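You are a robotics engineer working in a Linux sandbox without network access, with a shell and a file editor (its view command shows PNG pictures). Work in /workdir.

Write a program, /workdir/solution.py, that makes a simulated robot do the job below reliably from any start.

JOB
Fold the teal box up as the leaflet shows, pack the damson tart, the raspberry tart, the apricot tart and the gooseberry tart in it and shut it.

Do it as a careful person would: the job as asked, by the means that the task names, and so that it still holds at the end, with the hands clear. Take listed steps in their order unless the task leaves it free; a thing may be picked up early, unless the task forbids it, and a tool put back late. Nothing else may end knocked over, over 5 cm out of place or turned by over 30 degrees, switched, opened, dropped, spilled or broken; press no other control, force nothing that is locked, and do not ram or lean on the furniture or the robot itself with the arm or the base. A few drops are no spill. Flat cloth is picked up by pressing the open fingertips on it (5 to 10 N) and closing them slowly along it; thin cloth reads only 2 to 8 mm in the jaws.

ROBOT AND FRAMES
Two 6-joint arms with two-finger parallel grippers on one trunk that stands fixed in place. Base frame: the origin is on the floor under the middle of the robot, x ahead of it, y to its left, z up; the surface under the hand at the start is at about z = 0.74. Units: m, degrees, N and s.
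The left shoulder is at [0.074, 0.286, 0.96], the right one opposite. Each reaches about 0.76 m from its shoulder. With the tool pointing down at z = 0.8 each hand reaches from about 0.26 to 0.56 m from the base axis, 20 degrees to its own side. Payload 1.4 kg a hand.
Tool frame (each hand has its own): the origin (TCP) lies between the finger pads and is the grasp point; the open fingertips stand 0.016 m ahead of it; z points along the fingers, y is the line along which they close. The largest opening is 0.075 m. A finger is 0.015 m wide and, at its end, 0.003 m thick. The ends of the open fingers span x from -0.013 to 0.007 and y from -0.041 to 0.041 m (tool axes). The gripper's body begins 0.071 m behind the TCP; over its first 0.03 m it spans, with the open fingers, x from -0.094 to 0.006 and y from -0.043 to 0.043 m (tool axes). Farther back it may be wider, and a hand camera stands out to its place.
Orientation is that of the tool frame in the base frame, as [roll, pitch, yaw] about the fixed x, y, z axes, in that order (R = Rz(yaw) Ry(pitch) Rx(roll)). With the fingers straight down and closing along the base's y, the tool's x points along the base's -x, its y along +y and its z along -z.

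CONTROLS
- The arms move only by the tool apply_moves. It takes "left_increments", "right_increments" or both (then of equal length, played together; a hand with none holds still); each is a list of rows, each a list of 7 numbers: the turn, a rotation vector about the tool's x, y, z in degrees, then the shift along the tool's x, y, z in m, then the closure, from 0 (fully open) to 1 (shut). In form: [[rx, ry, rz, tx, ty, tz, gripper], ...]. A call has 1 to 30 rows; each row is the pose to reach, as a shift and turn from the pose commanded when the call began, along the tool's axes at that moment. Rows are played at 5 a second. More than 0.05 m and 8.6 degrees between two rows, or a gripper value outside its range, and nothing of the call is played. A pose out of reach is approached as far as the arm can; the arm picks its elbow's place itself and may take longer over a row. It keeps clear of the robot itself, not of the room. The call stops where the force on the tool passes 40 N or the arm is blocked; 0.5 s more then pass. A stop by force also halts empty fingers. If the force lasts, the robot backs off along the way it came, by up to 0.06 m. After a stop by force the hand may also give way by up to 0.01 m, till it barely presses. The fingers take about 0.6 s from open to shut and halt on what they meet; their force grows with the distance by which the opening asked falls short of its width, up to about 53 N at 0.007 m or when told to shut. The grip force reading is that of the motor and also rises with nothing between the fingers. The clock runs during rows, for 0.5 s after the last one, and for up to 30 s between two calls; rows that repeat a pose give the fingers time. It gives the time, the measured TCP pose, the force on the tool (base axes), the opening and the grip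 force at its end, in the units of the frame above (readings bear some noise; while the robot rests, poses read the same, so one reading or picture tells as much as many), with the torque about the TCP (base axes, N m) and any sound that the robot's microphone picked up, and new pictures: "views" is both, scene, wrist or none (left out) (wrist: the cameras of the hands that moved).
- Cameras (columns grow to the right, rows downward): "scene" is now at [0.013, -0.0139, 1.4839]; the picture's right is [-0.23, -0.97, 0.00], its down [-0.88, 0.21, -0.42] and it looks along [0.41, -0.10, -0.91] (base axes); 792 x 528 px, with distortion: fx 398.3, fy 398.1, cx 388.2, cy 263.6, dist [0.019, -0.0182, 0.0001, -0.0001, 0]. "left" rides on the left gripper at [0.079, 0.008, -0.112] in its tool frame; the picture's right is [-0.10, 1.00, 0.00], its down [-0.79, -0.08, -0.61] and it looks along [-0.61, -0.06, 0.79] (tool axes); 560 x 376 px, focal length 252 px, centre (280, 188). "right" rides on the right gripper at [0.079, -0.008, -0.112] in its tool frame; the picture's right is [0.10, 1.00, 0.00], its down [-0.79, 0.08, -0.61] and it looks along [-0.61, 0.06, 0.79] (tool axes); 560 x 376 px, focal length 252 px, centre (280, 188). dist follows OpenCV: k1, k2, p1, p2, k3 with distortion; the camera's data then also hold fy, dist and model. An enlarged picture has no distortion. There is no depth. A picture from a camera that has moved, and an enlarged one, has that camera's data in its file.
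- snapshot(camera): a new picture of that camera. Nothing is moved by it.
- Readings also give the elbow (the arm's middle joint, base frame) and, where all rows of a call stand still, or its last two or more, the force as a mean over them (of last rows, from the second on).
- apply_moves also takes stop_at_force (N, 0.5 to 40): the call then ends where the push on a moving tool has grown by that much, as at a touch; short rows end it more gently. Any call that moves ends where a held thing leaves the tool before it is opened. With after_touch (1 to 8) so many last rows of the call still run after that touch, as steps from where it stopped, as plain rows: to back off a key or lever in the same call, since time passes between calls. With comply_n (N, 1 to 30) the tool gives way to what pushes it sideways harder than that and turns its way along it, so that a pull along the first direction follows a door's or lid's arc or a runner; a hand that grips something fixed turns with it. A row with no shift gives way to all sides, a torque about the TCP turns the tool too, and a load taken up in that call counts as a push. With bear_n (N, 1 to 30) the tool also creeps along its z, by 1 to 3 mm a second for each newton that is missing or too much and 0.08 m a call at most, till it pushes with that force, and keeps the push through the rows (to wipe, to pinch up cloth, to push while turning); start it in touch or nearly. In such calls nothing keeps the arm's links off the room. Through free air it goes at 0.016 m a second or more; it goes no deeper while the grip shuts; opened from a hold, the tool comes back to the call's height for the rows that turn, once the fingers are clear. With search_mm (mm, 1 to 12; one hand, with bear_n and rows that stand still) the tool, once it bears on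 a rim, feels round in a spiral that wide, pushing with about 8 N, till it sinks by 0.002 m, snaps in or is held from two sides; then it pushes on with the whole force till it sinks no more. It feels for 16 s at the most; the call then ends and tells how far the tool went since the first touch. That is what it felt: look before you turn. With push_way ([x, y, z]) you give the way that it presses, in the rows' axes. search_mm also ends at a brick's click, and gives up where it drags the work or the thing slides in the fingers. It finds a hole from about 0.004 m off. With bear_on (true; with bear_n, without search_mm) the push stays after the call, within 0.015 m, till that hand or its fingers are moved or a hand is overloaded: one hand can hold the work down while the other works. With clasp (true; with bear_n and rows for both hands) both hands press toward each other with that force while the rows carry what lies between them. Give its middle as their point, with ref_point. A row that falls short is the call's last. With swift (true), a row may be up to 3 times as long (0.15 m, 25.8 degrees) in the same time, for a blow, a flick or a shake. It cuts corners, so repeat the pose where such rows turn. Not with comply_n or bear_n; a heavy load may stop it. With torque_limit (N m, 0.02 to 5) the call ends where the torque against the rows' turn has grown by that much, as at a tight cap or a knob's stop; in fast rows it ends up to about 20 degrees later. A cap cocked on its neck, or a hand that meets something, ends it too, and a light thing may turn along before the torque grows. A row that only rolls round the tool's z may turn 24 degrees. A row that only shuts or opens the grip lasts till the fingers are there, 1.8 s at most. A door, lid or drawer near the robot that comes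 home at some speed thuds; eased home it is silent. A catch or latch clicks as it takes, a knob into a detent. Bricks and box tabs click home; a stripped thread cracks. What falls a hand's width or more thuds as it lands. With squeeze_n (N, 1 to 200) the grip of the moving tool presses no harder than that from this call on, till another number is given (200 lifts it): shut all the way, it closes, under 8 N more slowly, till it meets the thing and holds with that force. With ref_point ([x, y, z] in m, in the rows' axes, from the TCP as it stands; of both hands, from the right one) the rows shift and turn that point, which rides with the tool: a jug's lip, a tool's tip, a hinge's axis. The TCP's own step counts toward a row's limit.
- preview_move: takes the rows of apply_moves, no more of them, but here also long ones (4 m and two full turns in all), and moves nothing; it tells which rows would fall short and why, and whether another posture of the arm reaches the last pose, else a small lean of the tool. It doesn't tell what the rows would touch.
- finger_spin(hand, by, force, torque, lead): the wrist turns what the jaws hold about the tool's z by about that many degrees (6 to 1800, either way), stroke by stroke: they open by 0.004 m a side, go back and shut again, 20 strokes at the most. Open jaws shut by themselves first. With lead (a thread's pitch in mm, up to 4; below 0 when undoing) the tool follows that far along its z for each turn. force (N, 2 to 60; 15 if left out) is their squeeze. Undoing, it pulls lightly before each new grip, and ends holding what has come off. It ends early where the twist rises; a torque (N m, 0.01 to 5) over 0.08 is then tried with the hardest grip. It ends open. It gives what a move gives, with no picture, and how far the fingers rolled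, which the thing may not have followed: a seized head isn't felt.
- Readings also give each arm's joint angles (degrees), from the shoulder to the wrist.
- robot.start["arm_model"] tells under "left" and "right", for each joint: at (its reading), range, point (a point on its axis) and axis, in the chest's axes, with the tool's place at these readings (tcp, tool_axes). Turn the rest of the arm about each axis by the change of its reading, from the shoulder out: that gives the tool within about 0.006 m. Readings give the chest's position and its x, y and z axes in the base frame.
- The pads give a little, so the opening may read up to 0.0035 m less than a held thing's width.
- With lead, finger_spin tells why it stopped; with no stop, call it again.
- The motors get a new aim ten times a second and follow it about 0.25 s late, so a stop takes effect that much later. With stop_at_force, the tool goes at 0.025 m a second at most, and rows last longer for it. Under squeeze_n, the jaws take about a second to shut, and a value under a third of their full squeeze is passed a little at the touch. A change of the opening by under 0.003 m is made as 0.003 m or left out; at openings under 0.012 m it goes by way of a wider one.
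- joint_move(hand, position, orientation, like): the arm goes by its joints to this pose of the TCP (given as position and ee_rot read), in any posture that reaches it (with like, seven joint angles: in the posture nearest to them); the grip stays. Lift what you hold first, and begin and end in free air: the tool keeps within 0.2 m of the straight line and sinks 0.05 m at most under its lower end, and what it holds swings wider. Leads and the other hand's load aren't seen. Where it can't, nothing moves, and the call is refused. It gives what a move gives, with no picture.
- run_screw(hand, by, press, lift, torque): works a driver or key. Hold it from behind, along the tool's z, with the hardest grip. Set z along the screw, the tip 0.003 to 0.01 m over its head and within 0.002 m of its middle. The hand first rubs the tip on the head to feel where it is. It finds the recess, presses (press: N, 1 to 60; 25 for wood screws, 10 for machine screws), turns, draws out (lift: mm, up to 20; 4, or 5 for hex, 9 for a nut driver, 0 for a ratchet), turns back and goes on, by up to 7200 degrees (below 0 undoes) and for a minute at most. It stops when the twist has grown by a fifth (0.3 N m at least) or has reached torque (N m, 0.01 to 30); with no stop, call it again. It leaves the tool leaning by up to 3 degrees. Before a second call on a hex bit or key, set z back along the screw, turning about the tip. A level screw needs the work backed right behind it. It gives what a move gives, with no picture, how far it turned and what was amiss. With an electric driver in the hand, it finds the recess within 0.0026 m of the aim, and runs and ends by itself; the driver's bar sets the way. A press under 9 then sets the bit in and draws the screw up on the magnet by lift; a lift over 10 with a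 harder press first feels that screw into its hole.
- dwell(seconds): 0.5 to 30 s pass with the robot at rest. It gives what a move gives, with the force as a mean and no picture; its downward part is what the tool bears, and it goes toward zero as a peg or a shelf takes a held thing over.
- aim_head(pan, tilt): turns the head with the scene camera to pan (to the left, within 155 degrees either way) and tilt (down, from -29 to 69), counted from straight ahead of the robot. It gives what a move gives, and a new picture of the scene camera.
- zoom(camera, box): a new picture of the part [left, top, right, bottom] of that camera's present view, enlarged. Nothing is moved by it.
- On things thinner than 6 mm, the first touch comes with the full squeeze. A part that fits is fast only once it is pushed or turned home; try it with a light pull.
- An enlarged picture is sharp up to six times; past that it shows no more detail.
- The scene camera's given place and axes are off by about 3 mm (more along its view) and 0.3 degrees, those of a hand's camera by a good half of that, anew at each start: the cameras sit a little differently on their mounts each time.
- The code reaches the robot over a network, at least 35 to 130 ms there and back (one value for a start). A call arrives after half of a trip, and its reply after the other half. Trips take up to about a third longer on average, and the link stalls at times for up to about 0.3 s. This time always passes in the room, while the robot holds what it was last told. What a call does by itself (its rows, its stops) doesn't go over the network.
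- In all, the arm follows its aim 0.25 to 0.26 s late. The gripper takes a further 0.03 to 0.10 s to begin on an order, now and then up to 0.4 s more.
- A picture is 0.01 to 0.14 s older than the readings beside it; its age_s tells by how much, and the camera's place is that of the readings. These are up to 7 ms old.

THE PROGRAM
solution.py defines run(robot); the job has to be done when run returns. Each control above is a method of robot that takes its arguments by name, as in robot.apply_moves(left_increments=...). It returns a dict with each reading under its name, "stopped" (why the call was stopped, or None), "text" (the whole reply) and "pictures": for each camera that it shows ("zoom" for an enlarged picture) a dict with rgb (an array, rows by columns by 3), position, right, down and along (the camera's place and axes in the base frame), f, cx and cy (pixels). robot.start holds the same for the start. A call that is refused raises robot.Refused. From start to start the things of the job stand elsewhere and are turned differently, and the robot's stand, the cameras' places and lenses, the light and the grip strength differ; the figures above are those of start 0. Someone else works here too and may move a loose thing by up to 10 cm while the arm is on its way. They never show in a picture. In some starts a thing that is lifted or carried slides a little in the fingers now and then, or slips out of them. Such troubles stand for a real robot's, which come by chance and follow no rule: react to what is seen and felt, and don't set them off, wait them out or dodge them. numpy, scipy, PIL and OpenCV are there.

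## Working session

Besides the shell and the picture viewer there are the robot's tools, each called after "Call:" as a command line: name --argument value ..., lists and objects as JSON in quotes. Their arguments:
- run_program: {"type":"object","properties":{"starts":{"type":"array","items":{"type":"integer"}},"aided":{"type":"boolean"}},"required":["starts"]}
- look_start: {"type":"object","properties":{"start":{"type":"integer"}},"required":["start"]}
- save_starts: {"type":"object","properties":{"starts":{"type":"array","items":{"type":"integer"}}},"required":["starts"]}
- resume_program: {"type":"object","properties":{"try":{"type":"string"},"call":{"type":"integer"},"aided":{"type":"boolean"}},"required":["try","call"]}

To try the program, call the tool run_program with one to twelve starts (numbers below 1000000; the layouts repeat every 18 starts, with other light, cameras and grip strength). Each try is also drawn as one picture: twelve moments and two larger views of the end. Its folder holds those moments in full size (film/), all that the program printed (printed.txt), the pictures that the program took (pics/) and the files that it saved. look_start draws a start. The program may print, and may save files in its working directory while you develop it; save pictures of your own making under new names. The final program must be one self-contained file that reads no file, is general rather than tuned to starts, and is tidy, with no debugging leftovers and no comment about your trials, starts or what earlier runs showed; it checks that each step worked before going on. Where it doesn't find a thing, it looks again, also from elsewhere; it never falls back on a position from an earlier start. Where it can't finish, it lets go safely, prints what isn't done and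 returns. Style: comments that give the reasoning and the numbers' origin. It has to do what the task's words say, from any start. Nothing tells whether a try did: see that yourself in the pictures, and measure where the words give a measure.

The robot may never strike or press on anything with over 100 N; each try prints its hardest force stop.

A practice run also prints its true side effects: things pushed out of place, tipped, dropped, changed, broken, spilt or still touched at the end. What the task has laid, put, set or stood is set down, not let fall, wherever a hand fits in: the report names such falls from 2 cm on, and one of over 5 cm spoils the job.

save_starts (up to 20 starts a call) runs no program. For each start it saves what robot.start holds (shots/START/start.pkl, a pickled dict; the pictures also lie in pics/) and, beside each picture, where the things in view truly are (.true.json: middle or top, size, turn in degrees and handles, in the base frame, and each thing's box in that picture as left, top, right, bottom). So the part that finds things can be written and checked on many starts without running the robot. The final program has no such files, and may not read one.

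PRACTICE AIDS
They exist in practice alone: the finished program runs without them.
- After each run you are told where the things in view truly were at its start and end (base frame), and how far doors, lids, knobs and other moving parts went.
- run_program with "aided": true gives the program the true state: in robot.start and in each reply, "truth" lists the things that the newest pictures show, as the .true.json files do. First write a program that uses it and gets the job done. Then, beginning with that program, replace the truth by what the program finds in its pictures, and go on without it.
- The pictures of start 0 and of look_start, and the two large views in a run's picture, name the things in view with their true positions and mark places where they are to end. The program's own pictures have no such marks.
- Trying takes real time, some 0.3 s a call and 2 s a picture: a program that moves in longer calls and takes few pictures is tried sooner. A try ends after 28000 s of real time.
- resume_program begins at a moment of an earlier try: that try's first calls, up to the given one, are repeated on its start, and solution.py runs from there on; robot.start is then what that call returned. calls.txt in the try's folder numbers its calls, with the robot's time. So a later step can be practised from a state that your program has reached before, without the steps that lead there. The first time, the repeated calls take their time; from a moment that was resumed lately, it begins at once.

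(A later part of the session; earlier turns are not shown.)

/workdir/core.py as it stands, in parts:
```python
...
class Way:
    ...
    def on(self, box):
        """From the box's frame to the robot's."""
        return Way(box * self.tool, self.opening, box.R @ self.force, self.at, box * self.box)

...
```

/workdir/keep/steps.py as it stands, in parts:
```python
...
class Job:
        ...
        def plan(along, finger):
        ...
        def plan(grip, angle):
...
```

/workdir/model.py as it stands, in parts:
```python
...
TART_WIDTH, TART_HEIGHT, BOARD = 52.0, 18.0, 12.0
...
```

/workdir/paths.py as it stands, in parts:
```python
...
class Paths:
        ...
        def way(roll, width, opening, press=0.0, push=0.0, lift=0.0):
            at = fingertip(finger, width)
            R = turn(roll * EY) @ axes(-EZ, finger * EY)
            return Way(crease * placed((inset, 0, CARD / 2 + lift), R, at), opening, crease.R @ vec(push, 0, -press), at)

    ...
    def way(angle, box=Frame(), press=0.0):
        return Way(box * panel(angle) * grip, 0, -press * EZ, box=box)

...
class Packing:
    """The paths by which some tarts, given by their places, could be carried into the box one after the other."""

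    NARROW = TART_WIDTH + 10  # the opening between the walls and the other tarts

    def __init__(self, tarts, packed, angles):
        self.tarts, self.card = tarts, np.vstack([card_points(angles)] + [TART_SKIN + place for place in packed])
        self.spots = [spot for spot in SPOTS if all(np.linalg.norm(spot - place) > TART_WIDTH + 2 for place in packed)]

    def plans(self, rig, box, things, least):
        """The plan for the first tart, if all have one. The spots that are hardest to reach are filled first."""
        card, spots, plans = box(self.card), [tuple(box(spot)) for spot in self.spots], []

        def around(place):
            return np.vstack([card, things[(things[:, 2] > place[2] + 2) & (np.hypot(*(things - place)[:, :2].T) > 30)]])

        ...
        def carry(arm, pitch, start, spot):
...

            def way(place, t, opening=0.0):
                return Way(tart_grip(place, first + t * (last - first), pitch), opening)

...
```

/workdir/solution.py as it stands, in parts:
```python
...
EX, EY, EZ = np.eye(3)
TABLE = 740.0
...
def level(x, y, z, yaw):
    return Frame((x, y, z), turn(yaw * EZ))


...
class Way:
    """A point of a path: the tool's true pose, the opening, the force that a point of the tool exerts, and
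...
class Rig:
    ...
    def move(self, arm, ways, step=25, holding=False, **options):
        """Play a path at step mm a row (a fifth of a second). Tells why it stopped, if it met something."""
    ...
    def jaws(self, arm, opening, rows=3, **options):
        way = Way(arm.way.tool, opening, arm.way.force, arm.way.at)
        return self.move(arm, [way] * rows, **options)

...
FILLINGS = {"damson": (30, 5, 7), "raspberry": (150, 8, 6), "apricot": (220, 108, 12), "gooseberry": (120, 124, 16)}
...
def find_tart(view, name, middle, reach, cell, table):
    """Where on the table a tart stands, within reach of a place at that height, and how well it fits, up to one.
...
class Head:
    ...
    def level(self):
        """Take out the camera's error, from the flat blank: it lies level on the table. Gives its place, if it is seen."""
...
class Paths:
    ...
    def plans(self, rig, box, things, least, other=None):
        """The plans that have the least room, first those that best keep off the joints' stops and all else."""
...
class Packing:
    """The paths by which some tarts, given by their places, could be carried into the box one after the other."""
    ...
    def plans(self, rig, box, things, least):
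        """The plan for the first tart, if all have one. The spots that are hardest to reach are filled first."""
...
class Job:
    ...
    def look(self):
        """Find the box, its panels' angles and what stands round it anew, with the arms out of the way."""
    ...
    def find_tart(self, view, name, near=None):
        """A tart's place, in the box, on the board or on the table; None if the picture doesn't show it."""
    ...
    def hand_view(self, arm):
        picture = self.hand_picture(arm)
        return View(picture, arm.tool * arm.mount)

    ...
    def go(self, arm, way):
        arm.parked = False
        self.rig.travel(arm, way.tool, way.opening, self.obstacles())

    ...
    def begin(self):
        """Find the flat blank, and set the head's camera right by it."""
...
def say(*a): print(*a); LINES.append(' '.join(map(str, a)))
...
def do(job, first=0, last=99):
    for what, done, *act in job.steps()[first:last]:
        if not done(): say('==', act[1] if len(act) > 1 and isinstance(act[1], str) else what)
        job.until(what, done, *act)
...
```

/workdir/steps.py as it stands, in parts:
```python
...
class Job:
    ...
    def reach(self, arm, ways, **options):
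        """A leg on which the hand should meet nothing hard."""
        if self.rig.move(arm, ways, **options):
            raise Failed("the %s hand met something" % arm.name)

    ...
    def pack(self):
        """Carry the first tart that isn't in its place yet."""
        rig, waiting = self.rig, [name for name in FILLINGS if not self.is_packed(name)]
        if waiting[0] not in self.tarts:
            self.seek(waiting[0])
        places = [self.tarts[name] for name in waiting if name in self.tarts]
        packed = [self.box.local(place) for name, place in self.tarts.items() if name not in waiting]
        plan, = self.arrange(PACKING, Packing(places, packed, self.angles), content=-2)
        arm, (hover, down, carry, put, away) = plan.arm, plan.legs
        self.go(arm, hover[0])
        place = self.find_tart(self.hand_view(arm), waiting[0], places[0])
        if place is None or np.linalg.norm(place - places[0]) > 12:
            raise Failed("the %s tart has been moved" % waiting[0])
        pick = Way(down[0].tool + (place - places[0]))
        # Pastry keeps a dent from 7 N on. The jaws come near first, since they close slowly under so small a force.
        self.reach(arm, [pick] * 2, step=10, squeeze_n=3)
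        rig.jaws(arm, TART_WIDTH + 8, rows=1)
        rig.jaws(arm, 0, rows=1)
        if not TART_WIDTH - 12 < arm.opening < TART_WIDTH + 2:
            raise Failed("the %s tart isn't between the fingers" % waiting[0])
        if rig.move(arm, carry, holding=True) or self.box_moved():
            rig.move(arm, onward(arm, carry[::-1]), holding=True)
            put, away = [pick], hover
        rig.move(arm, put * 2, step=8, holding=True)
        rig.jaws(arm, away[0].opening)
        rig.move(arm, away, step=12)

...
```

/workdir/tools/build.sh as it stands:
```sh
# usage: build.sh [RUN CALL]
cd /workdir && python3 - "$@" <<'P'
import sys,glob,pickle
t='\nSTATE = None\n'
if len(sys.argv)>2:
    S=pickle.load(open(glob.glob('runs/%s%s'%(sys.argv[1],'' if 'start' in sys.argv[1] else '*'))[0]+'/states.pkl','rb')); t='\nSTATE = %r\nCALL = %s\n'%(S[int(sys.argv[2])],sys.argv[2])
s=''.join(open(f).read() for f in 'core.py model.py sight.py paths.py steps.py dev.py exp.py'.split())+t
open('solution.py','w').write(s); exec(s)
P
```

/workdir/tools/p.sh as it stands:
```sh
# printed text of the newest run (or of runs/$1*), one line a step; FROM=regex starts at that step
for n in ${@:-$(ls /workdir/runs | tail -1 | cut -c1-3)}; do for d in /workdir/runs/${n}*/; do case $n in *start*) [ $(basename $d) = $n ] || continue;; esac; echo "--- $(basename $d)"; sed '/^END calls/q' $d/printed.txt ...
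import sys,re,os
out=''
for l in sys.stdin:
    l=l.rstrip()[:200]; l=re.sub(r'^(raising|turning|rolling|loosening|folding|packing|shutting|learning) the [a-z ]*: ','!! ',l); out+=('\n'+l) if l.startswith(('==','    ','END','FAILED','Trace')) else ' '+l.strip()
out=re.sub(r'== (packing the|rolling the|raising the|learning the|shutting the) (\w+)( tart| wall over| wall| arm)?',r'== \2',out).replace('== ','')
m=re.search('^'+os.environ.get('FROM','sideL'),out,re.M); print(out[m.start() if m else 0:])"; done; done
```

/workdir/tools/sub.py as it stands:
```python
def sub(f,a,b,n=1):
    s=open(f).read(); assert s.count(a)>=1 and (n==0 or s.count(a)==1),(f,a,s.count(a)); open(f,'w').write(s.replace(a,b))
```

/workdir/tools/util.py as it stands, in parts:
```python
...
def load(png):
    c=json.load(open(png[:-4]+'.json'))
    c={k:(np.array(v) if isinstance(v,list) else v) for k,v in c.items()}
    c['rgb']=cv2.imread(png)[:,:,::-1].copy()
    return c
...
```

View /workdir/runs/080_start79/film.png

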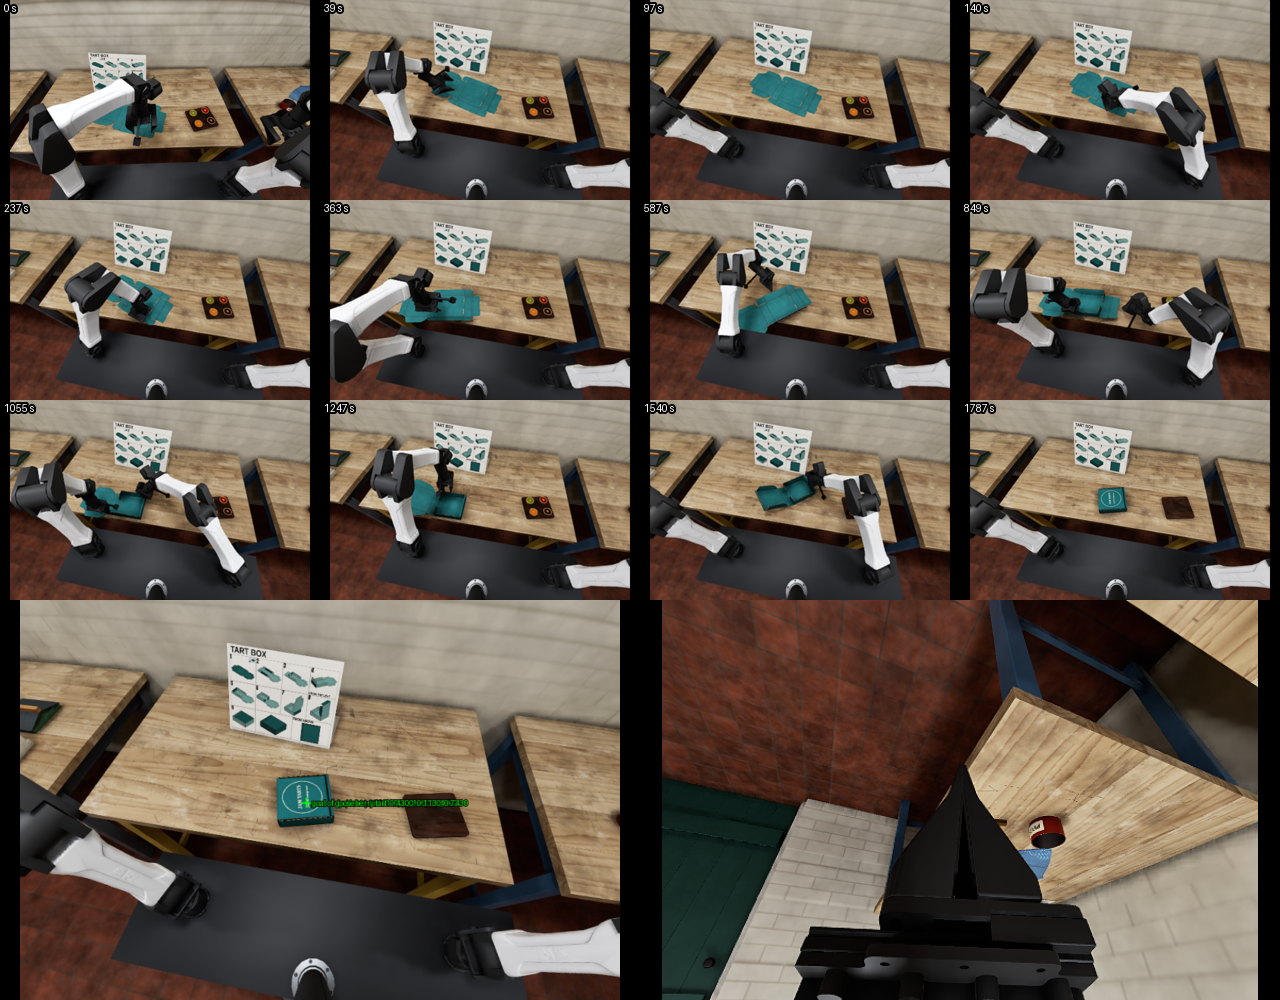

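```bash
cd /workdir && sh tools/p.sh 080_start79 | cut -c1-260 | head -16; python3 - <<'E'
import pickle,numpy as np
S=pickle.load(open('runs/080_start79/states.pkl','rb')); last={}
for c,s in S.items():
    t={k:np.array(v[1]) for k,v in s['job']['tarts'].items()}
    ch={k:v.round(1).tolist() for k,v in t.items() if k not in last or np.abs(v-last[k]).max()>0.9}
    if ch: print(c,ch); last.update({k:t[k] for k in ch})
E
```

```text
--- 080_start79
sideL ~>(410 180 -16) #113 s96 (421 172 -20) pinch l8 F25/12 o54 #127 s93 (425 170 -19) sideL=14 bend l7 #143 s96 (429 167 -20) sideL=37 ->(360 240 10) #158 s93 (372 245 10) bend l6 #174 s85 (369 246 11) sideL=75
sideR pinch l8 F28/-1 o58 #186 s84 (369 246 11) sideR=7 pinch l8 F29/-1 o49 #198 s82 (360 246 11) sideR=15 ->(380 180 40) #213 s86 (380 181 40) bend l5 #227 s89 (376 174 40) sideR=39 bend l6 #241 s89 (378 174 40) sideR=79
fearL ->(360 240 10) #256 s85 (366 238 10) bend l8 #272 s83 (362 239 12) fearL=86
fearR ->(360 240 5) #287 s84 (358 240 5) bend l6 #303 s91 (365 249 1) fearR=83
front roll_front l8 r4 [40 o8.8 T74/271] [10 o8.8 T78/271] #340 s92 (364 248 0) front=90 lock_front l8 #350 s93 (364 248 0) clicks 2
bearR bend r6 l6 #372 s92 (365 249 0) bearR=88
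bearL bend r6 l8 #394 s91 (366 251 -0) bearL=88
wingL pinch l8 F27/9 o48 #406 s91 (367 249 -0) wingL=15
wingR pinch l8 F27/-0 o50 #418 s92 (366 250 0) wingR=15
back raise_back l4 #434 s92 (362 248 1) back=29(31)
wingR ->(360 360 -10) #449 s98 (358 353 -10) bend l2 #463 s96 (362 350 -9) back=24 wingR=87
wingL ->(520 90 40) #478 s95 (476 167 25) ->(520 90 40) #493 s98 (520 90 40) bend l4 #509 s97 (521 89 40) wingL=85
flap bend l7 #524 s98 (519 87 39) flap=70
damson ->(420 120 15) #539 s97 (425 119 15) pack r3 #555 s97 (425 119 15) damson at [32.1 33.2]
raspberry pack r3 #571 s97 (425 119 15) raspberry at [ 34.1 -33.6]
8 {'damson': [424.0, -367.3, 752.0], 'raspberry': [504.7, -349.3, 752.0], 'apricot': [405.3, -281.3, 752.0], 'gooseberry': [486.0, -263.3, 752.0]}
11 {'damson': [424.7, -370.0, 752.0], 'raspberry': [506.7, -352.0, 752.0], 'apricot': [406.0, -283.3, 752.0], 'gooseberry': [487.4, -265.3, 752.0]}
555 {'damson': [446.9, 159.4, 743.0]}
571 {'raspberry': [466.3, 95.4, 743.0]}
587 {'apricot': [382.2, 144.8, 743.0]}
603 {'gooseberry': [400.2, 76.7, 743.0]}
```

```bash
cd /workdir && tail -22 runs/081_start79/solution.py; cat > exp.py <<'E'
def main(job):
    job.begin(); do(job, 1, 2); rig, arm = job.rig, job.right
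    A = abs(job.box.p[0] - 482) < 8 and abs(job.box.p[1] - 118) < 8
    tests = [('pos', 38, 0, 2), ('pos', 33, 0, 2), ('sq', 3, 6, 5), ('sq', 6, 6, 3)] if A else [('fast', 44, 0, 6), ('pos', 44, 6, 6), ('pos', 28, 0, 2), ('pos', 42, 6, 4)]
    for name, (kind, value, push, n) in zip(FILLINGS, tests):
        place = job.tarts[name]; plan = next(Packing([place], [], job.angles).plans(rig, level(400, 60, TABLE, 0), job.things, 1))
        if plan.arm is not arm: say('left!'); continue
        hover, down = plan.legs[0][0], plan.legs[1][0]; job.go(arm, hover); p = job.find_tart(job.hand_view(arm), name, place); pick = down.tool + (p - place); s = '== %s %s %s %s' % (name, kind, value, push)
        for i in range(n):
            high = pick + (4 if push else 0) * EZ
            rig.move(arm, [Way(high, 70)] * 2, step=10, squeeze_n=value if kind == 'sq' else 3 if value > 40 else 40); rig.jaws(arm, 60, rows=1)
            if kind == 'sq': rig.jaws(arm, 0, rows=1)
            elif kind == 'fast': rig.jaws(arm, value, rows=2)
            else: rig.move(arm, [Way(high, o) for o in list(range(value, 56, 4))[::-1] + [value]])
            s += ' | %.1f/%.1f' % (arm.opening, arm.grip)
            rig.move(arm, [Way(high + 20 * EZ)] * 2, step=20); s += ' %.1f/%.1f' % (arm.opening, arm.grip)
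            if arm.opening > 20: rig.move(arm, [Way(high + (-push - .5) * EZ)] * 2, step=8); s += ' %.1f/%.1f F%.0f' % (arm.opening, arm.grip, arm.force[2])
            rig.jaws(arm, 70)
        rig.move(arm, [hover]); say(s)
    job.look()
E
sh tools/build.sh
```

```text
    f = lambda box, tool: '%s %s' % tuple(box.local(tool(fingertip(s, arm.opening))) for s in (1, -1))
    print('  probe', tag, 'cam', f(seen, arm.tool), 'read', f(job.box, arm.tool), 'plan', f(job.box, arm.way.tool), 'o%.1f' % arm.opening, border_score(view, seen, job.angles))
def snap(job, lo=(-90,-110,0), hi=(90,110,130)):
    job.head.view(job.box(np.array(list(itertools.product(*zip(lo, hi))), float)), 5)
    print('      ', ' '.join('%s=%.0f' % (NAMES[t['name'][9:]], t['now']) for t in job.rig.robot.truth if 'now' in t and NAMES[t['name'][9:]] in family('back')))
def main(job):
    job.begin(); do(job, 1, 2); rig, arm = job.rig, job.right
    for name, squeeze in zip(FILLINGS, (2, 3, 4.5, 6)):
        place = job.tarts[name]; pitch = next(p for p in (12, 24, 36, 44) if min(arm.margin(Way(tart_grip(place + 45 * EZ, h, p))) for h in (0, 15, 30)) > 3 or p == 44)
        job.go(arm, Way(tart_grip(place + 45 * EZ, 15, pitch), 75)); out = []
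        for i in range(6):
            found = job.find_tart(job.hand_view(arm), name, place)
            if found is None: break
            place = found; W = lambda z, h=15, o=None: Way(tart_grip(place + z * EZ, h, pitch), o)
            rig.move(arm, [W(0)] * 2, step=10, squeeze_n=squeeze); rig.jaws(arm, 60, rows=1); o = arm.opening; rig.jaws(arm, 0, rows=1); s = '%.0f>%.1f/%.1f' % (o, arm.opening, arm.grip)
            rig.move(arm, [W(15, 15, 0)] * 3); s += ' %.1f/%.1f' % (arm.opening, arm.grip)
            rig.move(arm, [W(-.5, 23, 0)] * 2, step=8); s += ' %.1f/%.1f' % (arm.opening, arm.grip)
            rig.jaws(arm, 62); rig.move(arm, [W(45, 23, 62), W(45, 15, 75)], step=12); out.append(s)
        say('==', name, squeeze, pitch, ' | '.join(out))
    job.look()

STATE = None
```

Call:
run_program --starts '[79,75]' --aided true

```text
start 79: the program ran to its end; ended at 225 s after 148 calls; force stops 0; side effects: sr tart raspberry broken; picture: runs/087_start79/film.png
truly, at the start (base frame, m): teal box middle [0.488, 0.114, 0.741], turned -16.0 degrees; damson tart middle [0.429, -0.376, 0.761], turned 12.0 degrees; teal box inside top [0.489, 0.116, 0.743], turned -16.0 degrees; raspberry tart middle [0.511, -0.358, 0.761], turned 35.0 degrees; apricot tart middle [0.41, -0.288, 0.761], turned 58.0 degrees; gooseberry tart middle [0.492, -0.27, 0.761], turned 81.0 degrees; teal box left front ear middle [0.356, 0.035, 0.741], turned to -0.0 degrees (shut 90.0, open 0.0); teal box left side middle [0.387, 0.143, 0.741], turned to 0.0 degrees (shut 90.0, open 0.0); teal box front wall middle [0.458, 0.008, 0.741], turned to -0.0 degrees (shut 90.0, open 0.0); teal box wall top middle [0.45, -0.019, 0.741], turned to -0.0 degrees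 (shut 90.0, open 0.0); teal box inner wall middle [0.443, -0.045, 0.741], turned to 0.0 degrees (shut 90.0, open 0.0); teal box left back ear middle [0.417, 0.249, 0.741], turned to 0.0 degrees (shut 90.0, open 0.0); teal box right front ear middle [0.559, -0.023, 0.741], turned to -0.0 degrees (shut 90.0, open 0.0); teal box back wall middle [0.518, 0.221, 0.741], turned to -0.0 degrees (shut 90.0, open 0.0); cooling board middle [0.46, -0.323, 0.746], turned 12.0 degrees; teal box right side middle [0.59, 0.085, 0.741], turned to 0.0 degrees (shut 90.0, open 0.0)
truly, at the end (base frame, m): teal box middle [0.488, 0.114, 0.741], turned -16.0 degrees; damson tart middle [0.449, -0.338, 0.761], turned 15.0 degrees; teal box inside top [0.489, 0.116, 0.743], turned -16.0 degrees; raspberry tart middle [0.508, -0.357, 0.761], turned 36.0 degrees; apricot tart middle [0.407, -0.286, 0.761], turned 63.0 degrees; gooseberry tart middle [0.49, -0.27, 0.761], turned 82.0 degrees
truly, parts that move: teal box left front ear turns from 90 (shut) to 0 (open) degrees: -0 at the start, -0 to -0 on the way, -0 at the end; teal box left side turns from 90 (shut) to 0 (open) degrees: 0 at the start, 0 to 0 on the way, 0 at the end; teal box front wall turns from 90 (shut) to 0 (open) degrees: -0 at the start, -0 to -0 on the way, -0 at the end; teal box wall top turns from 90 (shut) to 0 (open) degrees: -0 at the start, -0 to -0 on the way, -0 at the end; teal box inner wall turns from 90 (shut) to 0 (open) degrees: 0 at the start, 0 to 0 on the way, 0 at the end; teal box left back ear turns from 90 (shut) to 0 (open) degrees: 0 at the start, 0 to 0 on the way, 0 at the end; teal box right front ear turns from 90 (shut) to 0 (open) degrees: -0 at the start, -0 to -0 on the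 way, -0 at the end; teal box back wall turns from 90 (shut) to 0 (open) degrees: -0 at the start, -0 to -0 on the way, -0 at the end


























































































































































































































































































































































































































































































































































































































































































































































































































































































































































































































































































































































































































































































































































































































































































































































































































































































































































































































































































































































































































































































































































































































































































































































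


















































































































































































































#148 s97 (482 118 -16)

start 75: the program ran to its end; ended at 283 s after 186 calls; force stops 0; side effects: sr tart apricot broken; picture: runs/087_start75/film.png
truly, at the start (base frame, m): teal box middle [0.518, 0.296, 0.741], turned -12.0 degrees; damson tart middle [0.49, -0.148, 0.761], turned 27.0 degrees; teal box inside top [0.518, 0.298, 0.743], turned -12.0 degrees; raspberry tart middle [0.564, -0.11, 0.761], turned 50.0 degrees; apricot tart middle [0.449, -0.067, 0.761], turned 73.0 degrees; gooseberry tart middle [0.524, -0.029, 0.761], turned 96.0 degrees; teal box left front ear middle [0.391, 0.209, 0.741], turned to -0.0 degrees (shut 90.0, open 0.0); teal box front wall middle [0.495, 0.188, 0.741], turned to -0.0 degrees (shut 90.0, open 0.0); teal box left side middle [0.415, 0.319, 0.741], turned to 0.0 degrees (shut 90.0, open 0.0); teal box wall top middle [0.489, 0.161, 0.741], turned to -0.0 degrees (shut 90.0, open 0.0); teal box inner wall middle [0.483, 0.135, 0.741], turned to 0.0 degrees (shut 90.0, open 0.0); teal box right front ear middle [0.597, 0.164, 0.741], turned to -0.0 degrees (shut 90.0, open 0.0); teal box left back ear middle [0.438, 0.426, 0.741], turned to 0.0 degrees (shut 90.0, open 0.0); teal box right side middle [0.621, 0.274, 0.741], turned to 0.0 degrees (shut 90.0, open 0.0); teal box back wall middle [0.541, 0.405, 0.741], turned to -0.0 degrees (shut 90.0, open 0.0); cooling board middle [0.507, -0.088, 0.746], turned 27.0 degrees
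truly, at the end (base frame, m): teal box middle [0.518, 0.296, 0.741], turned -12.0 degrees; damson tart middle [0.489, -0.148, 0.761], turned 26.0 degrees; teal box inside top [0.518, 0.298, 0.743], turned -12.0 degrees; raspberry tart middle [0.562, -0.109, 0.761], turned 49.0 degrees; apricot tart middle [0.448, -0.066, 0.761], turned 72.0 degrees; gooseberry tart middle [0.522, -0.03, 0.761], turned 95.0 degrees; teal box left lid wing middle [0.471, 0.531, 0.741], turned to 0.0 degrees (shut 90.0, open 0.0); teal box left back ear middle [0.438, 0.426, 0.741], turned to 0.0 degrees (shut 90.0, open 0.0)
truly, parts that move: teal box left front ear turns from 90 (shut) to 0 (open) degrees: -0 at the start, -0 to -0 on the way, -0 at the end; teal box front wall turns from 90 (shut) to 0 (open) degrees: -0 at the start, -0 to -0 on the way, -0 at the end; teal box left side turns from 90 (shut) to 0 (open) degrees: 0 at the start, 0 to 0 on the way, 0 at the end; teal box wall top turns from 90 (shut) to 0 (open) degrees: -0 at the start, -0 to -0 on the way, -0 at the end; teal box inner wall turns from 90 (shut) to 0 (open) degrees: 0 at the start, 0 to 0 on the way, 0 at the end; teal box right front ear turns from 90 (shut) to 0 (open) degrees: -0 at the start, -0 to -0 on the way, -0 at the end; teal box left back ear turns from 90 (shut) to 0 (open) degrees: 0 at the start, 0 to 0 on the way, 0 at the end; teal box right side turns from 90 (shut) to 0 (open) degrees: 0 at the start, 0 to 0 on the way, 0 at the end













































































































































































































































































































































































































































































































































































































































































































































































































































































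































































































































































































































































































































































































































































































































































































































































































































































































































































































































































































































































































































































































































































































































































































































































































































































































































































































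#186 s97 (523 302 -12)
```

```bash
cd /workdir && grep -h -v '^$' runs/087*/printed.txt | cut -c1-330
```

```text
#10 s97 (523 302 -12)
== learning the right arm
#53 s97 (523 302 -12)
#56 s97 (523 302 -12)
== damson fast 44 0 | 44.9/2.8 45.1/2.5 45.1/2.8 F4 | 46.3/1.3 46.6/2.0 46.6/2.0 F2 | 44.4/2.3 44.6/3.4 44.6/3.0 F2 | 44.6/3.0 44.6/2.8 44.6/3.1 F1 | 44.6/2.7 44.6/2.9 44.6/3.7 F-0 | 45.6/2.7 45.4/3.0 45.4/2.5 F1
   STOP #111 row 5 (right hand): the held thing left the tool
== raspberry pos 44 6 | 45.1/2.5 45.1/2.3 44.9/2.7 F6 | 46.6/1.9 46.6/2.4 45.1/0.5 F0 | 45.1/2.5 45.1/2.8 45.4/4.4 F6 | 46.6/1.7 46.6/2.4 46.8/2.8 F5 | 45.4/6.3 44.6/3.2 44.6/2.8 F5 | 46.1/5.5 45.4/3.1 45.4/2.5 F5
== apricot pos 28 0 | 29.8/16.2 29.3/14.8 29.5/14.8 F2 | 29.5/14.1 29.5/13.8 29.5/14.2 F2
== gooseberry pos 42 6 | 42.2/4.7 42.2/4.1 42.2/5.0 F7 | 43.4/3.8 43.4/4.3 43.2/4.0 F6 | 45.1/2.5 45.1/2.6 44.9/1.8 F5 | 44.2/4.5 43.7/3.3 43.7/3.5 F6
#186 s97 (523 302 -12)
END calls 186 real 190s
#186 s97 (523 302 -12)
#10 s97 (482 118 -16)
== learning the right arm
#53 s97 (482 118 -16)
#56 s97 (482 118 -16)
== damson pos 38 0 | 38.8/6.9 38.8/7.3 38.8/7.3 F7 | 38.4/6.7 38.8/7.5 38.8/7.6 F1
   STOP #79 row 2 (right hand): the held thing left the tool
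   STOP #84 row 7 (right hand): the held thing left the tool
== raspberry pos 33 0 | 34.0/14.0 33.2/0.0 33.2/0.9 F12 | 32.4/2.6 32.4/2.3 32.4/2.9 F3
== apricot sq 3 6 | 45.6/6.9 44.8/3.1 44.8/2.3 F7 | 47.2/5.6 46.4/2.2 46.4/2.0 F6 | 48.0/1.8 44.4/2.9 44.4/2.3 F8 | 46.8/9.8 45.2/2.9 45.2/1.8 F5 | 47.2/9.3 44.8/3.2 44.8/2.7 F6
== gooseberry sq 6 6 | 46.4/2.9 43.2/4.8 43.2/3.8 F8 | 46.4/2.7 43.2/5.0 43.2/4.1 F7 | 44.8/9.9 44.0/4.3 42.4/10.0 F8
  weak raspberry 0.44
#148 s97 (482 118 -16)
END calls 148 real 150s
#148 s97 (482 118 -16)
```

```bash
cd /workdir && python3 - <<'E'
exec(open('tools/sub.py').read())
sub('paths.py','''    NARROW = TART_WIDTH + 10  # the opening between the walls and the other tarts
''','''    NARROW = TART_WIDTH + 10  # the opening between the walls and the other tarts
    # Pastry keeps a dent from 7 N on. The jaws bear on it from 48 mm, and it yields 1.2 mm to a newton:
    # so it is safe even if their force overshoots.
    TIGHT = 42.0
''')
sub('paths.py','def way(place, t, opening=0.0):','def way(place, t, opening=self.TIGHT):')
sub('steps.py','''        # Pastry keeps a dent from 7 N on. The jaws come near first, since they close slowly under so small a force.
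        self.reach(arm, [pick] * 2, step=10, squeeze_n=3)
        rig.jaws(arm, TART_WIDTH + 8, rows=1)
        rig.jaws(arm, 0, rows=1)
        if not TART_WIDTH - 12 < arm.opening < TART_WIDTH + 2:
''','''        self.reach(arm, [pick] * 2, step=10, squeeze_n=3)
        rig.move(arm, [Way(pick.tool, Packing.TIGHT + more) for more in (18, 12, 8, 4, 0, 0, 0)])
        if arm.opening + 1.2 * arm.grip < Packing.TIGHT + 3.5:
''')
E
cat sight.py
```

```text
# ---------------------------------------------------------------- pictures

def given_frame(picture):
    R = Rotation.from_matrix(np.stack([picture["right"], picture["down"], picture["along"]], 1)).as_matrix()
    return Frame(np.asarray(picture["position"]) * 1000, R)


class View:
    """An enlarged picture, which has no distortion, the true place of its camera, and the view that it is a part of."""

    def __init__(self, picture, frame):
        self.whole = self
        self.frame, self.f, self.centre = frame, picture["f"], vec(picture["cx"], picture["cy"]) - 0.5
        self.rgb = cv2.GaussianBlur(picture["rgb"].astype(np.float32), (0, 0), 0.7)
        red, green, blue = self.rgb.transpose(2, 0, 1)
        # The card's faces have 2 to 2.5 times as much green as red, and about as much blue as green.
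        # Its cut edges and the wood are more red than green, and the robot is grey.
        self.greener = green - red
        self.teal = np.clip(((green - red) / (green + red + 8) - 0.08) / 0.16, 0, 1)
        self.teal[(blue > 1.25 * green) | (blue < 0.6 * green - 12)] = 0  # a face in the shade takes the wood's cast

    def project(self, points):
        local = self.frame.local(points)
        return local[..., :2] / np.maximum(local[..., 2:], 1) * self.f + self.centre

    def at(self, image, points):
        """An image's values where a grid of points is seen; nan outside the picture."""
        pixels = self.project(points).astype(np.float32)
        return cv2.remap(image, pixels, None, cv2.INTER_LINEAR, borderValue=(np.nan,) * 4) if pixels.size else pixels[..., 0]

    def steps(self, image, points, normals, reach, fits):
        """How far along each normal, within reach, the image falls most steeply, and whether it does at all.

        fits(inner, outer) tells where the points to both sides of a step look as they should.
        """
        pixel = self.frame.local(points)[:, 2:] / self.f
        count = int(np.clip(np.median(reach / pixel), 1.5, 60) * 2)
        shifts = np.arange(-count - 5, count + 6) / 2 * pixel
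        grid = points[:, None] + shifts[..., None] * normals[:, None]
        profile = np.nan_to_num(self.at(image, grid))
        fall = (profile[:, :-2] - profile[:, 2:])[:, 3:-3]
        before, peak, after = fall[:, :-2], fall[:, 1:-1], fall[:, 2:]
        good = fits(grid[:, :-10], grid[:, 10:]) & (peak >= before) & (peak >= after) & (peak > 2)
        rows, best = np.arange(len(points)), np.where(good, -np.abs(shifts[:, 5:-5]), -1e6).argmax(1)
        before, peak, after = before[rows, best], peak[rows, best], after[rows, best]
        fine = np.clip((before - after) / (before - 2 * peak + after - 1e-6) / 4, -0.25, 0.25)
        return shifts[rows, best + 5] + fine * pixel[:, 0], good[rows, best], pixel[:, 0]


def across_sight(eye, points, tangents):
    normals = np.cross(points - eye, tangents)
    return normals / np.linalg.norm(normals, axis=1, keepdims=True)


def robust_step(slopes, offsets, noise, spread, drift):
    """The change that best explains the offsets, with no heed of outliers, and how sure of it one can be.

    The unknowns were expected within spread of a value from which they have come by drift already.
    """
    change = np.zeros(len(spread))
    for _ in range(6):
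        weights = 1 / (noise ** 2 + (offsets - slopes @ change) ** 2)
        certainty = slopes.T @ (slopes * weights[:, None]) + np.diag(spread ** -2.0)
        change = np.linalg.solve(certainty, slopes.T @ (weights * offsets) - drift / spread ** 2)
    return change, certainty


# ---------------------------------------------------------------- the box in a picture

def make_chart():
    """The flat blank at four cells to the mm, each with its panel's number."""
    chart = np.zeros((2200, 1120), np.uint8)
    for number, panel in enumerate(PANELS.values(), 1):
        cv2.fillPoly(chart, [np.int32((np.array(panel[3]) + (140, 200)) * 4)], number)
    return chart


def make_rims():
    """For each panel, points on the outlines of both its faces, and the outline's direction there."""
    rims = {}
    for name, (_, _, _, outline) in PANELS.items():
        corners, rows = np.array(outline, float), []
        for a, b in zip(corners, np.roll(corners, -1, 0)):
            count = int(np.linalg.norm(b - a) / 5)
            rows += [(*a + (b - a) * (i + 1) / (count + 1), z, *unit(b - a), 0)
                     for i in range(count) for z in (CARD / 2, -CARD / 2)]
        rims[name] = np.hsplit(np.array(rows), 2)
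    return rims


CHART, RIMS = make_chart(), make_rims()


def shows_teal(eye, frames, points):
    """Whether the first thing in each line of sight is a face of the card, not a cut edge or the room."""
    nearest, teal = np.full(len(points), np.inf), np.zeros(len(points), bool)
    for number, frame in enumerate(frames.values(), 1):
        origin = frame.local(eye)
        rays = frame.local(points) - origin
        depths = (np.sign(origin[2]) * vec(1, 0, -1)[:, None] * CARD / 2 - origin[2]) / (rays[:, 2] + 1e-9)
        columns, rows = (np.clip((origin[i] + depths * rays[:, i] + (140, 200)[i]) * 4, 0, CHART.shape[1 - i] - 1)
                         for i in (0, 1))
        cells = CHART[rows.astype(int), columns.astype(int)]
        met = cells == number
        depth = np.where(met, depths, np.inf).min(0)
        first = depth < nearest
        nearest[first], teal[first] = depth[first], cells[0, first] > 0
    return teal


def teal_borders(eye, box, angles, names=PANELS):
    """Where teal should end in a picture: points, normals away from the teal, and the panels that they are on."""
    frames = {name: box * frame for name, frame in panel_frames(angles).items()}
    points = np.vstack([frames[name](RIMS[name][0]) for name in names])
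    normals = across_sight(eye, points, np.vstack([RIMS[name][1] @ frames[name].R.T for name in names]))
    owners = np.concatenate([[name] * len(RIMS[name][0]) for name in names])
    # A strip of teal that is narrower than 3.5 mm is lost in the blur.
    probes = points + vec(-3.5, -1.6, -0.5, 0.5, 1.6, 3.5)[:, None, None] * normals
    teal = shows_teal(eye, frames, probes.reshape(-1, 3)).reshape(6, -1)
    border = teal[:3].all(0) & ~teal[3:5].any(0) | teal[3:].all(0) & ~teal[1:3].any(0)
    return points[border], (normals * np.where(teal[2], 1, -1)[:, None])[border], owners[border]


def border_score(view, box, angles):
    """Of the borders that the box should show: the length of those that are there, and of those that are not."""
    points, normals, _ = teal_borders(view.frame.p, box, angles)
    near, wide = (one.at(one.teal, points[:, None] + vec(-1.5, 1.5)[:, None] * normals[:, None]) for one in (view, view.whole))
    teal = np.where(np.isnan(near), wide, near)
    there = np.maximum(teal[:, 0] - teal[:, 1], 0)
    # Points that crowd in the picture share the length.
    marks = np.c_[view.project(points) * view.frame.local(box.p)[2] / view.f, 5 * normals]
    lengths = 16 / cKDTree(marks).query_ball_point(marks, 8, return_length=True)
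    return np.nansum([lengths * there, lengths * (1 - there)], 1)


def fit_box(view, box, angles, reaches, spread, loose=(), names=PANELS):
    """Bring the borders of some panels onto those in the picture, looking ever less far for them.

    The box may shift and turn by spread (six values), and the loose panels may turn. Gives the
    box, the angles and the certainty of the six values.
    """
    angles, spread = dict(angles), np.append(spread, [3.0] * len(loose))
    drift, certainty = np.zeros(len(spread)), np.diag(spread ** -2.0)
    for reach in reaches:
        points, normals, owners = teal_borders(view.frame.p, box, angles, names)
        seen = np.isfinite(view.at(view.teal, points[:, None])[:, 0])
        if seen.sum() < 20:
            break
        offsets, found, pixel = view.steps(
            view.greener, points[seen], normals[seen], reach,
            lambda inner, outer: (view.at(view.teal, inner) > 0.7) & (view.at(view.teal, outer) < 0.5))
        offsets += 0.4 * pixel  # the blur lets the brighter ground eat into the teal
        points, normals, owners = (values[seen][found] for values in (points, normals, owners))
        slopes, frames = [normals, np.radians(np.cross(points - box.p, normals))], panel_frames(angles)
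        for name in loose:
            crease = box * frames[name] * crease_frame(name)
            moved = np.isin(owners, family(name))
            slopes.append(np.radians(np.cross(points - crease.p, normals) @ crease.R[:, 1:2]) * moved[:, None])
        change, certainty = robust_step(np.hstack(slopes), offsets[found], np.hypot(pixel[found] / 2, reach / 4), spread, drift)
        box, drift = Frame(box.p + change[:3], turn(change[3:6]) @ box.R), drift + change
        angles.update({name: angles[name] + by for name, by in zip(loose, change[6:])})
    return box, angles, certainty[:6, :6]


def blobs(mask, least):
    """The outlines, as (column, row), of a mask's patches that have so many cells at least."""
    outlines = cv2.findContours(np.uint8(mask), cv2.RETR_EXTERNAL, cv2.CHAIN_APPROX_NONE)[0]
    return [outline[:, 0] for outline in outlines if cv2.contourArea(outline) >= least]


def grown(mask, cells):
    return cv2.dilate(np.uint8(mask), cv2.getStructuringElement(cv2.MORPH_ELLIPSE, (2 * cells + 1,) * 2)) > 0


class TableMap:
    """A picture of the head's, laid out on the table in cells of 4 mm."""

    CELL, CORNER = 4.0, vec(60, -760)

    def __init__(self, view):
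        self.eye = view.frame.p
        rows, columns = np.mgrid[:220, :440]
        self.points = np.dstack([rows * self.CELL + self.CORNER[0], columns * self.CELL + self.CORNER[1], 0 * rows + TABLE])
        self.teal = np.nan_to_num(view.at(view.teal, self.points))
        self.colour = np.log(np.nan_to_num(view.at(view.rgb, self.points)) + 4)

    def cells(self, points):
        """The (column, row) at which the camera sees points."""
        flat = self.eye + (points - self.eye) * (self.eye[2] - TABLE) / (self.eye[2] - points[:, 2:])
        return ((flat[:, :2] - self.CORNER) / self.CELL)[:, ::-1]

    def cover(self, box, angles):
        cover = np.zeros(self.teal.shape, np.uint8)
        for name, frame in panel_frames(angles).items():
            corners = (box * frame)([(x, y, 0) for x, y in PANELS[name][3]])
            cv2.fillPoly(cover, [np.int32(self.cells(corners) * 16)], 1, shift=4)
        return cover

    def teal_patch(self):
        """The points of the largest patch of teal; the cut edges don't part it."""
        patches = blobs(grown(self.teal > 0.5, 2), 600)
        return self.points[cv2.fillPoly(np.zeros(self.teal.shape, np.uint8), sorted(patches, key=cv2.contourArea)[-1:], 1) > 0]

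    def find_box(self, angles, near=None):
        """The place and turn at which the box would cover the most teal and the least else: near a place, or anywhere."""
        image, offset, found = np.pad(self.teal - 0.4, 60), card_points(angles).mean(0) * (1, 1, 0), []
        patch = self.teal_patch()
        if not len(patch):
            return None
        middle = near(offset) if near else patch.mean(0)
        for yaw in near.yaw + np.arange(-42, 43, 3) if near else range(-180, 180, 4):
            box = level(*middle, yaw) * Frame(-offset)
            cover = self.cover(box, angles)
            left, top, width, height = cv2.boundingRect(cover)
            window = image[top + 25:top + height + 95, left + 25:left + width + 95]
            scores = cv2.matchTemplate(window, np.float32(cover[top:top + height, left:left + width]), cv2.TM_CCORR)
            _, score, _, (column, row) = cv2.minMaxLoc(scores)
            found.append((score, box + vec(row - 35, column - 35, 0) * self.CELL))
        return max(found, key=lambda entry: entry[0])[1]

    def astray(self, box, angles, before):
        """How much teal, in square mm, there is near the box where an earlier map had none. An arm hides teal, but adds none."""
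        cover = self.cover(box, angles)
        return ((self.teal > 0.8) & grown(cover, 30) & ~grown(cover | (before.teal > 0.2), 1)).sum() * self.CELL ** 2

    def survey(self, box, angles, extent=None):
        """The table's nearest and farthest corner, unless known, and the outlines of the dark boards and white signs on it."""
        cover, x = self.cover(box, angles) > 0, self.points[..., 0]
        red, green, blue = self.colour.transpose(2, 0, 1)
        beside = grown(cover, 12) & ~grown(cover, 4)
        # Light and colour cast are told by the wood beside the box. The wall beyond arm's reach is much like it.
        warmth, light = (red - blue) / np.median((red - blue)[beside]), green - np.median(green[beside])
        wood = (warmth > 0.5) & (warmth < 1.7) & (light > -0.55) & (x < 740)
        labels = cv2.connectedComponents(np.uint8(~grown(~(wood | grown(cover, 2)), 2)))[1]
        top = self.points[labels == np.bincount(labels[cover]).argmax()]
        near, far = extent or (np.percentile(top, 0.2, 0) - 8, np.percentile(top, 99.8, 0) + 8)
        free = (self.points[..., 1] > near[1] + 12) & (self.points[..., 1] < far[1] - 12) & ~grown(cover, 3)
        # The robot is grey, and with its arms parked it shows only at the table's near edge.
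        dark = free & (x > near[0] + 12) & (light < -0.7) & (warmth > 1)
        white = free & (x > 400) & (x < 860) & (warmth < 0.42) & (light > -0.1)
        boards, signs = ([self.points[tuple(cv2.convexHull(outline)[:, 0].T[::-1])] for outline in blobs(mask, 600)]
                         for mask in (dark, white))
        return [near, far], boards, signs


LEVEL_ONLY = vec(30, 30, 0.01, 0.001, 0.001, 10)


def sight_box(view, box, angles, guesses):
    """(score, box, angles) from a box that is roughly placed, and guesses at the angles of some panels."""
    unsure = {member for guess in guesses for name in guess for member in family(name)}
    # A bent crease goes on creeping for a while, and the panels push one another.
    loose = [name for name in PANELS if name in unsure or angles[name] > 5]
    box = fit_box(view, box, angles, (10, 6, 4, 2), LEVEL_ONLY, loose, [name for name in PANELS if name not in unsure])[0]

    def worth(fit):
        return border_score(view, *fit) @ (1, -1)

    # A panel looks much alike to either side of the line of sight, so the three best guesses that differ are tried.
    shapes = []
    for shape in sorted(({**angles, **guess} for guess in guesses), key=lambda shape: -worth((box, shape))):
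        if all(max(abs(shape[name] - other[name]) for name in PANELS) > 7 for other in shapes):
            shapes.append(shape)
    box, angles = max((fit_box(view, box, shape, (3, 2, 1.5), LEVEL_ONLY, loose)[:2] for shape in [angles] + shapes[:3]), key=worth)
    found, missed = border_score(view, box, angles)
    return found / max(found + missed, 250), box, angles


# The colours of the fillings and the pastry in full light, as red, green and blue.
FILLINGS = {"damson": (30, 5, 7), "raspberry": (150, 8, 6), "apricot": (220, 108, 12), "gooseberry": (120, 124, 16)}
PASTRY = (195, 140, 65)


def tints(rgb):
    """Colours in units of how much they vary: the ratios of the channels tell more than the brightness."""
    red, green, blue = np.moveaxis(np.log(rgb + 12, dtype=np.float32), -1, 0)
    return np.stack([(red - green) / 0.3, (green - blue) / 0.35, red / 0.5], -1)


def find_tart(view, name, middle, reach, cell, table):
    """Where on the table a tart stands, within reach of a place at that height, and how well it fits, up to one.

    From above it is a rim of pastry round the filling, with a pastry star in the middle, all some 17 mm up.
    """
    count, half = int((reach + 27) / cell), int(27 / cell)
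    offsets = np.mgrid[-count:count + 1, -count:count + 1, :1].transpose(1, 2, 3, 0)[:, :, 0] * cell
    seen = tints(np.nan_to_num(view.at(view.rgb, middle + 17 * EZ + offsets)))
    x, y = np.mgrid[-half:half + 1, -half:half + 1] * cell
    radius, quarters = np.hypot(x, y), atan2(y, x) % 360 // 90

    def like(colour):
        """How much each cell looks like a filling, in the light or in the shade, and with the sheen that jam has."""
        looks = tints(np.array([light * vec(*colour) + sheen * vec(1, 0.8, 0.55) for light in (0.6, 1) for sheen in (0, 14, 34)]))
        return np.exp(-cdist(seen.reshape(-1, 3), looks, "sqeuclidean").min(1) / 2).reshape(seen.shape[:2])

    def means(image, inner, outer):
        """An image's mean in each quarter of a ring about each cell."""
        parts = [np.float32((radius >= inner) & (radius < outer) & (quarters == quarter)) for quarter in range(4)]
        return np.array([cv2.filter2D(np.float32(image), -1, part / part.sum()) for part in parts])

    likeness = {other: like(colour) for other, colour in FILLINGS.items()}
    filling = means(likeness[name] * (likeness[name] >= np.max(list(likeness.values()), 0)), 9, 18)
    # The board and the table have colours like these, but no star or rim stands out on them.
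    step = tints(vec(*PASTRY)) - tints(vec(*FILLINGS[name]))
    star, between, rim = (means(seen @ step / (step @ step), *ring) for ring in ((0, 5), (9, 18), (21, 26)))
    contrast = np.tanh(3 * np.maximum([star - between, rim - between], 0)).mean(1).prod(0)
    scores = np.sqrt(np.sqrt(np.abs(filling.min(0) * filling.max(0))) * contrast)
    scores *= ((middle + offsets > table[0] + 25) & (middle + offsets < table[1] - 25))[..., :2].all(2)
    best = np.unravel_index(scores.argmax(), scores.shape)
    return middle + offsets[best], scores[best]


STAND = 197.0  # the robot's stand hides the table up to here from the head


class Head:
    """The scene camera. It stays as it is aimed, so that its one error can be taken out of all pictures."""

    def __init__(self, rig):
        self.rig, self.error, self.gaze, self.picture = rig, Frame(), None, None

    def aim(self, gaze):
        if gaze != self.gaze:
            self.rig.take(self.rig.robot.aim_head(pan=gaze[0], tilt=gaze[1]))
            self.gaze, self.picture = gaze, self.rig.reply["pictures"]["scene"]

    def view(self, points=None, margin=15):
        """A new picture of some points and so many mm round them, or of all there is."""
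        size = vec(*self.picture["rgb"].shape[1::-1])
        low, span = vec(0, 0), size
        if points is not None:
            local = (given_frame(self.picture) * self.error).local(points)
            pixels = local[:, :2] / local[:, 2:] * self.picture["f"] + (self.picture["cx"], self.picture["cy"])
            border = 2 * margin * self.picture["f"] / local[:, 2].min()
            span = size * np.clip(((np.ptp(pixels, axis=0) + border) / size).max(), 1 / 6, 1)
            low = np.clip((pixels.min(0) + pixels.max(0) - span) / 2, 0, size - span)
        picture = self.rig.zoom("scene", low, low + span)
        view = View(picture, given_frame(picture) * self.error)
        hidden = view.project([(x, y, TABLE) for x, y in ((0, -600), (STAND, -600), (STAND, 600), (0, 600))])
        cv2.fillPoly(view.teal, [np.int32(hidden)], np.nan)
        return view

    def level(self):
        """Take out the camera's error, from the flat blank: it lies level on the table. Gives its place, if it is seen."""
        box = TableMap(self.view()).find_box({})
        if not box:
            return None
        view = self.view(box(card_points({})), 25)
        seen = fit_box(view, box, {}, (16, 12, 8, 5, 3, 2, 2), vec(30, 30, 6, 0.4, 0.4, 10))[0]
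        found, missed = border_score(view, seen, {})
        if found <= 2 * missed:
            return None
        sight = seen.p - view.frame.p
        box = level(*(seen.p + sight * (TABLE - seen.p[2]) / sight[2]), seen.yaw)
        self.error = self.error * view.frame.inverse() * box * seen.inverse() * view.frame
        return box


# ---------------------------------------------------------------- the hands' cameras

def make_finger_edges():
    """Points on the edges that the open fingers show the camera, and directions with the finger to their left."""
    rows = []
    for a, b, count in (((6, 2.1, 12.5), (6, 6.63, -13.11), 14), ((6, 8.2, -16.8), (6, 21.99, -50), 16),
                        ((-32.1, 0, -20), (-8.66, 0, 14), 16), ((6, 0.64, 16), (6, 0.8, 16), 3)):
        for side in (1, -1):
            start, end = ((vec(*corner) + EY * FULL_OPENING / 2) * (1, side, 1) for corner in (a, b))
            rows += [(*point, *unit(start - end) * side) for point in np.linspace(start, end, count)]
    return np.hsplit(np.array(rows), 2)


FINGER_EDGES = make_finger_edges()


def camera_mount(pictures, given):
    """A hand camera's place in the tool's frame, from where it sees the open fingers.

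    They are dark and stay in place, so in the mean of some pictures they stand out against whatever was behind.
    """
    view = View({**pictures[0], "rgb": np.mean([picture["rgb"] for picture in pictures], 0)}, given)
    dark, (points, tangents), drift = -view.rgb.mean(2), FINGER_EDGES, np.zeros(3)
    for reach in (6, 4, 2, 1, 1):
        normals = across_sight(view.frame.p, points, tangents)
        offsets, found, pixel = view.steps(dark, points, normals, reach,
                                           lambda inner, outer: view.at(dark, inner) > view.at(dark, outer) + 20)
        change = robust_step(-normals[found], offsets[found], np.hypot(pixel[found] / 2, reach / 6), np.full(3, 3.0), drift)[0]
        view.frame, drift = view.frame + change, drift + change
    return view.frame


def hand_shadow(view, mount, opening):
    """The pixels of a hand camera's picture that the hand itself may fill."""
    height, width = view.teal.shape
    rows, columns = np.mgrid[2:height:4, 2:width:4]
    rays = np.dstack([(np.dstack([columns, rows]) - view.centre) / view.f, np.ones(rows.shape)]).reshape(-1, 3)
    gap = np.min([hand_gap(mount(rays * depth), opening) for depth in range(60, 165, 4)], 0)
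    return cv2.resize(np.float32(gap.reshape(rows.shape)), (width, height)) < 3.5


def sight_blank(view, box):
    """The flat blank in a hand camera's picture, though the camera may be turned by some degrees more than supposed."""
    points, normals, _ = teal_borders(view.frame.p, box, {})
    probes = (points[::3] + vec(-15, -5, 5, 15)[:, None, None] * normals[::3]) - view.frame.p
    turns = [view.frame.R @ turn(angles) @ view.frame.R.T for angles in np.mgrid[-9:10:1.5, -9:10:1.5, -6:7:3].reshape(3, -1).T]
    scores = [np.nansum((view.at(view.teal, probes @ R.T + view.frame.p) - 0.5) * vec(1, 1, -1, -1)[:, None]) for R in turns]
    R = turns[int(np.argmax(scores))]
    return fit_box(view, Frame(view.frame.p + R @ (box.p - view.frame.p), R @ box.R), {}, (12, 8, 5, 3, 2, 2), vec(30, 30, 15, 4, 4, 4))[::2]


VIEW_NOISE = vec(0.5, 0.5, 0.4, 0.12, 0.12, 0.12)


def difference(a, b):
    """The shift and the turn that take pose b to pose a."""
    return np.append(a.p - b.p, rotvec(a.R @ b.R.T))


def fit_arm(arm, shots, box):
    """Set an arm's errors and its camera's mount from shots (angles read, picture) of the blank.

    Gives the number of shots that agree with them.
    """
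    q, picture = shots[0]
    arm.mount = camera_mount([picture for _, picture in shots], forward(arm.side, q)[0].inverse() * given_frame(picture))
    views = [View(picture, None) for _, picture in shots]
    hidden = hand_shadow(views[0], arm.mount, FULL_OPENING)
    for _ in range(2):
        sightings = []
        for (q, _), view in zip(shots, views):
            view.frame, view.teal[hidden] = arm.true(q) * arm.mount, np.nan
            seen, certainty = sight_blank(view, box)
            # The joints' friction puts each pose off a little, which counts the more the farther the blank is.
            lever = np.eye(6)
            lever[:3, 3:] = np.radians(np.cross(np.eye(3), seen.p - arm.true(q).p)).T
            doubt = 4 * np.linalg.inv(certainty) + lever @ np.diag(VIEW_NOISE ** 2) @ lever.T
            sightings.append((q, arm.true(q).inverse() * seen, np.linalg.inv(np.linalg.cholesky(doubt))))

        def misfits(error):
            arm.correct(error)
            return np.array([weight @ difference(arm.true(q) * seen, box) for q, seen, weight in sightings])

        for loss in ("soft_l1", "cauchy"):
            arm.correct(least_squares(lambda error: np.append(misfits(error), (error - USUAL_ERROR) / ERROR_SPREAD),
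                                      arm.error, loss=loss, f_scale=2).x)
    return int((np.abs(misfits(arm.error)).max(1) < 4.5).sum())
```

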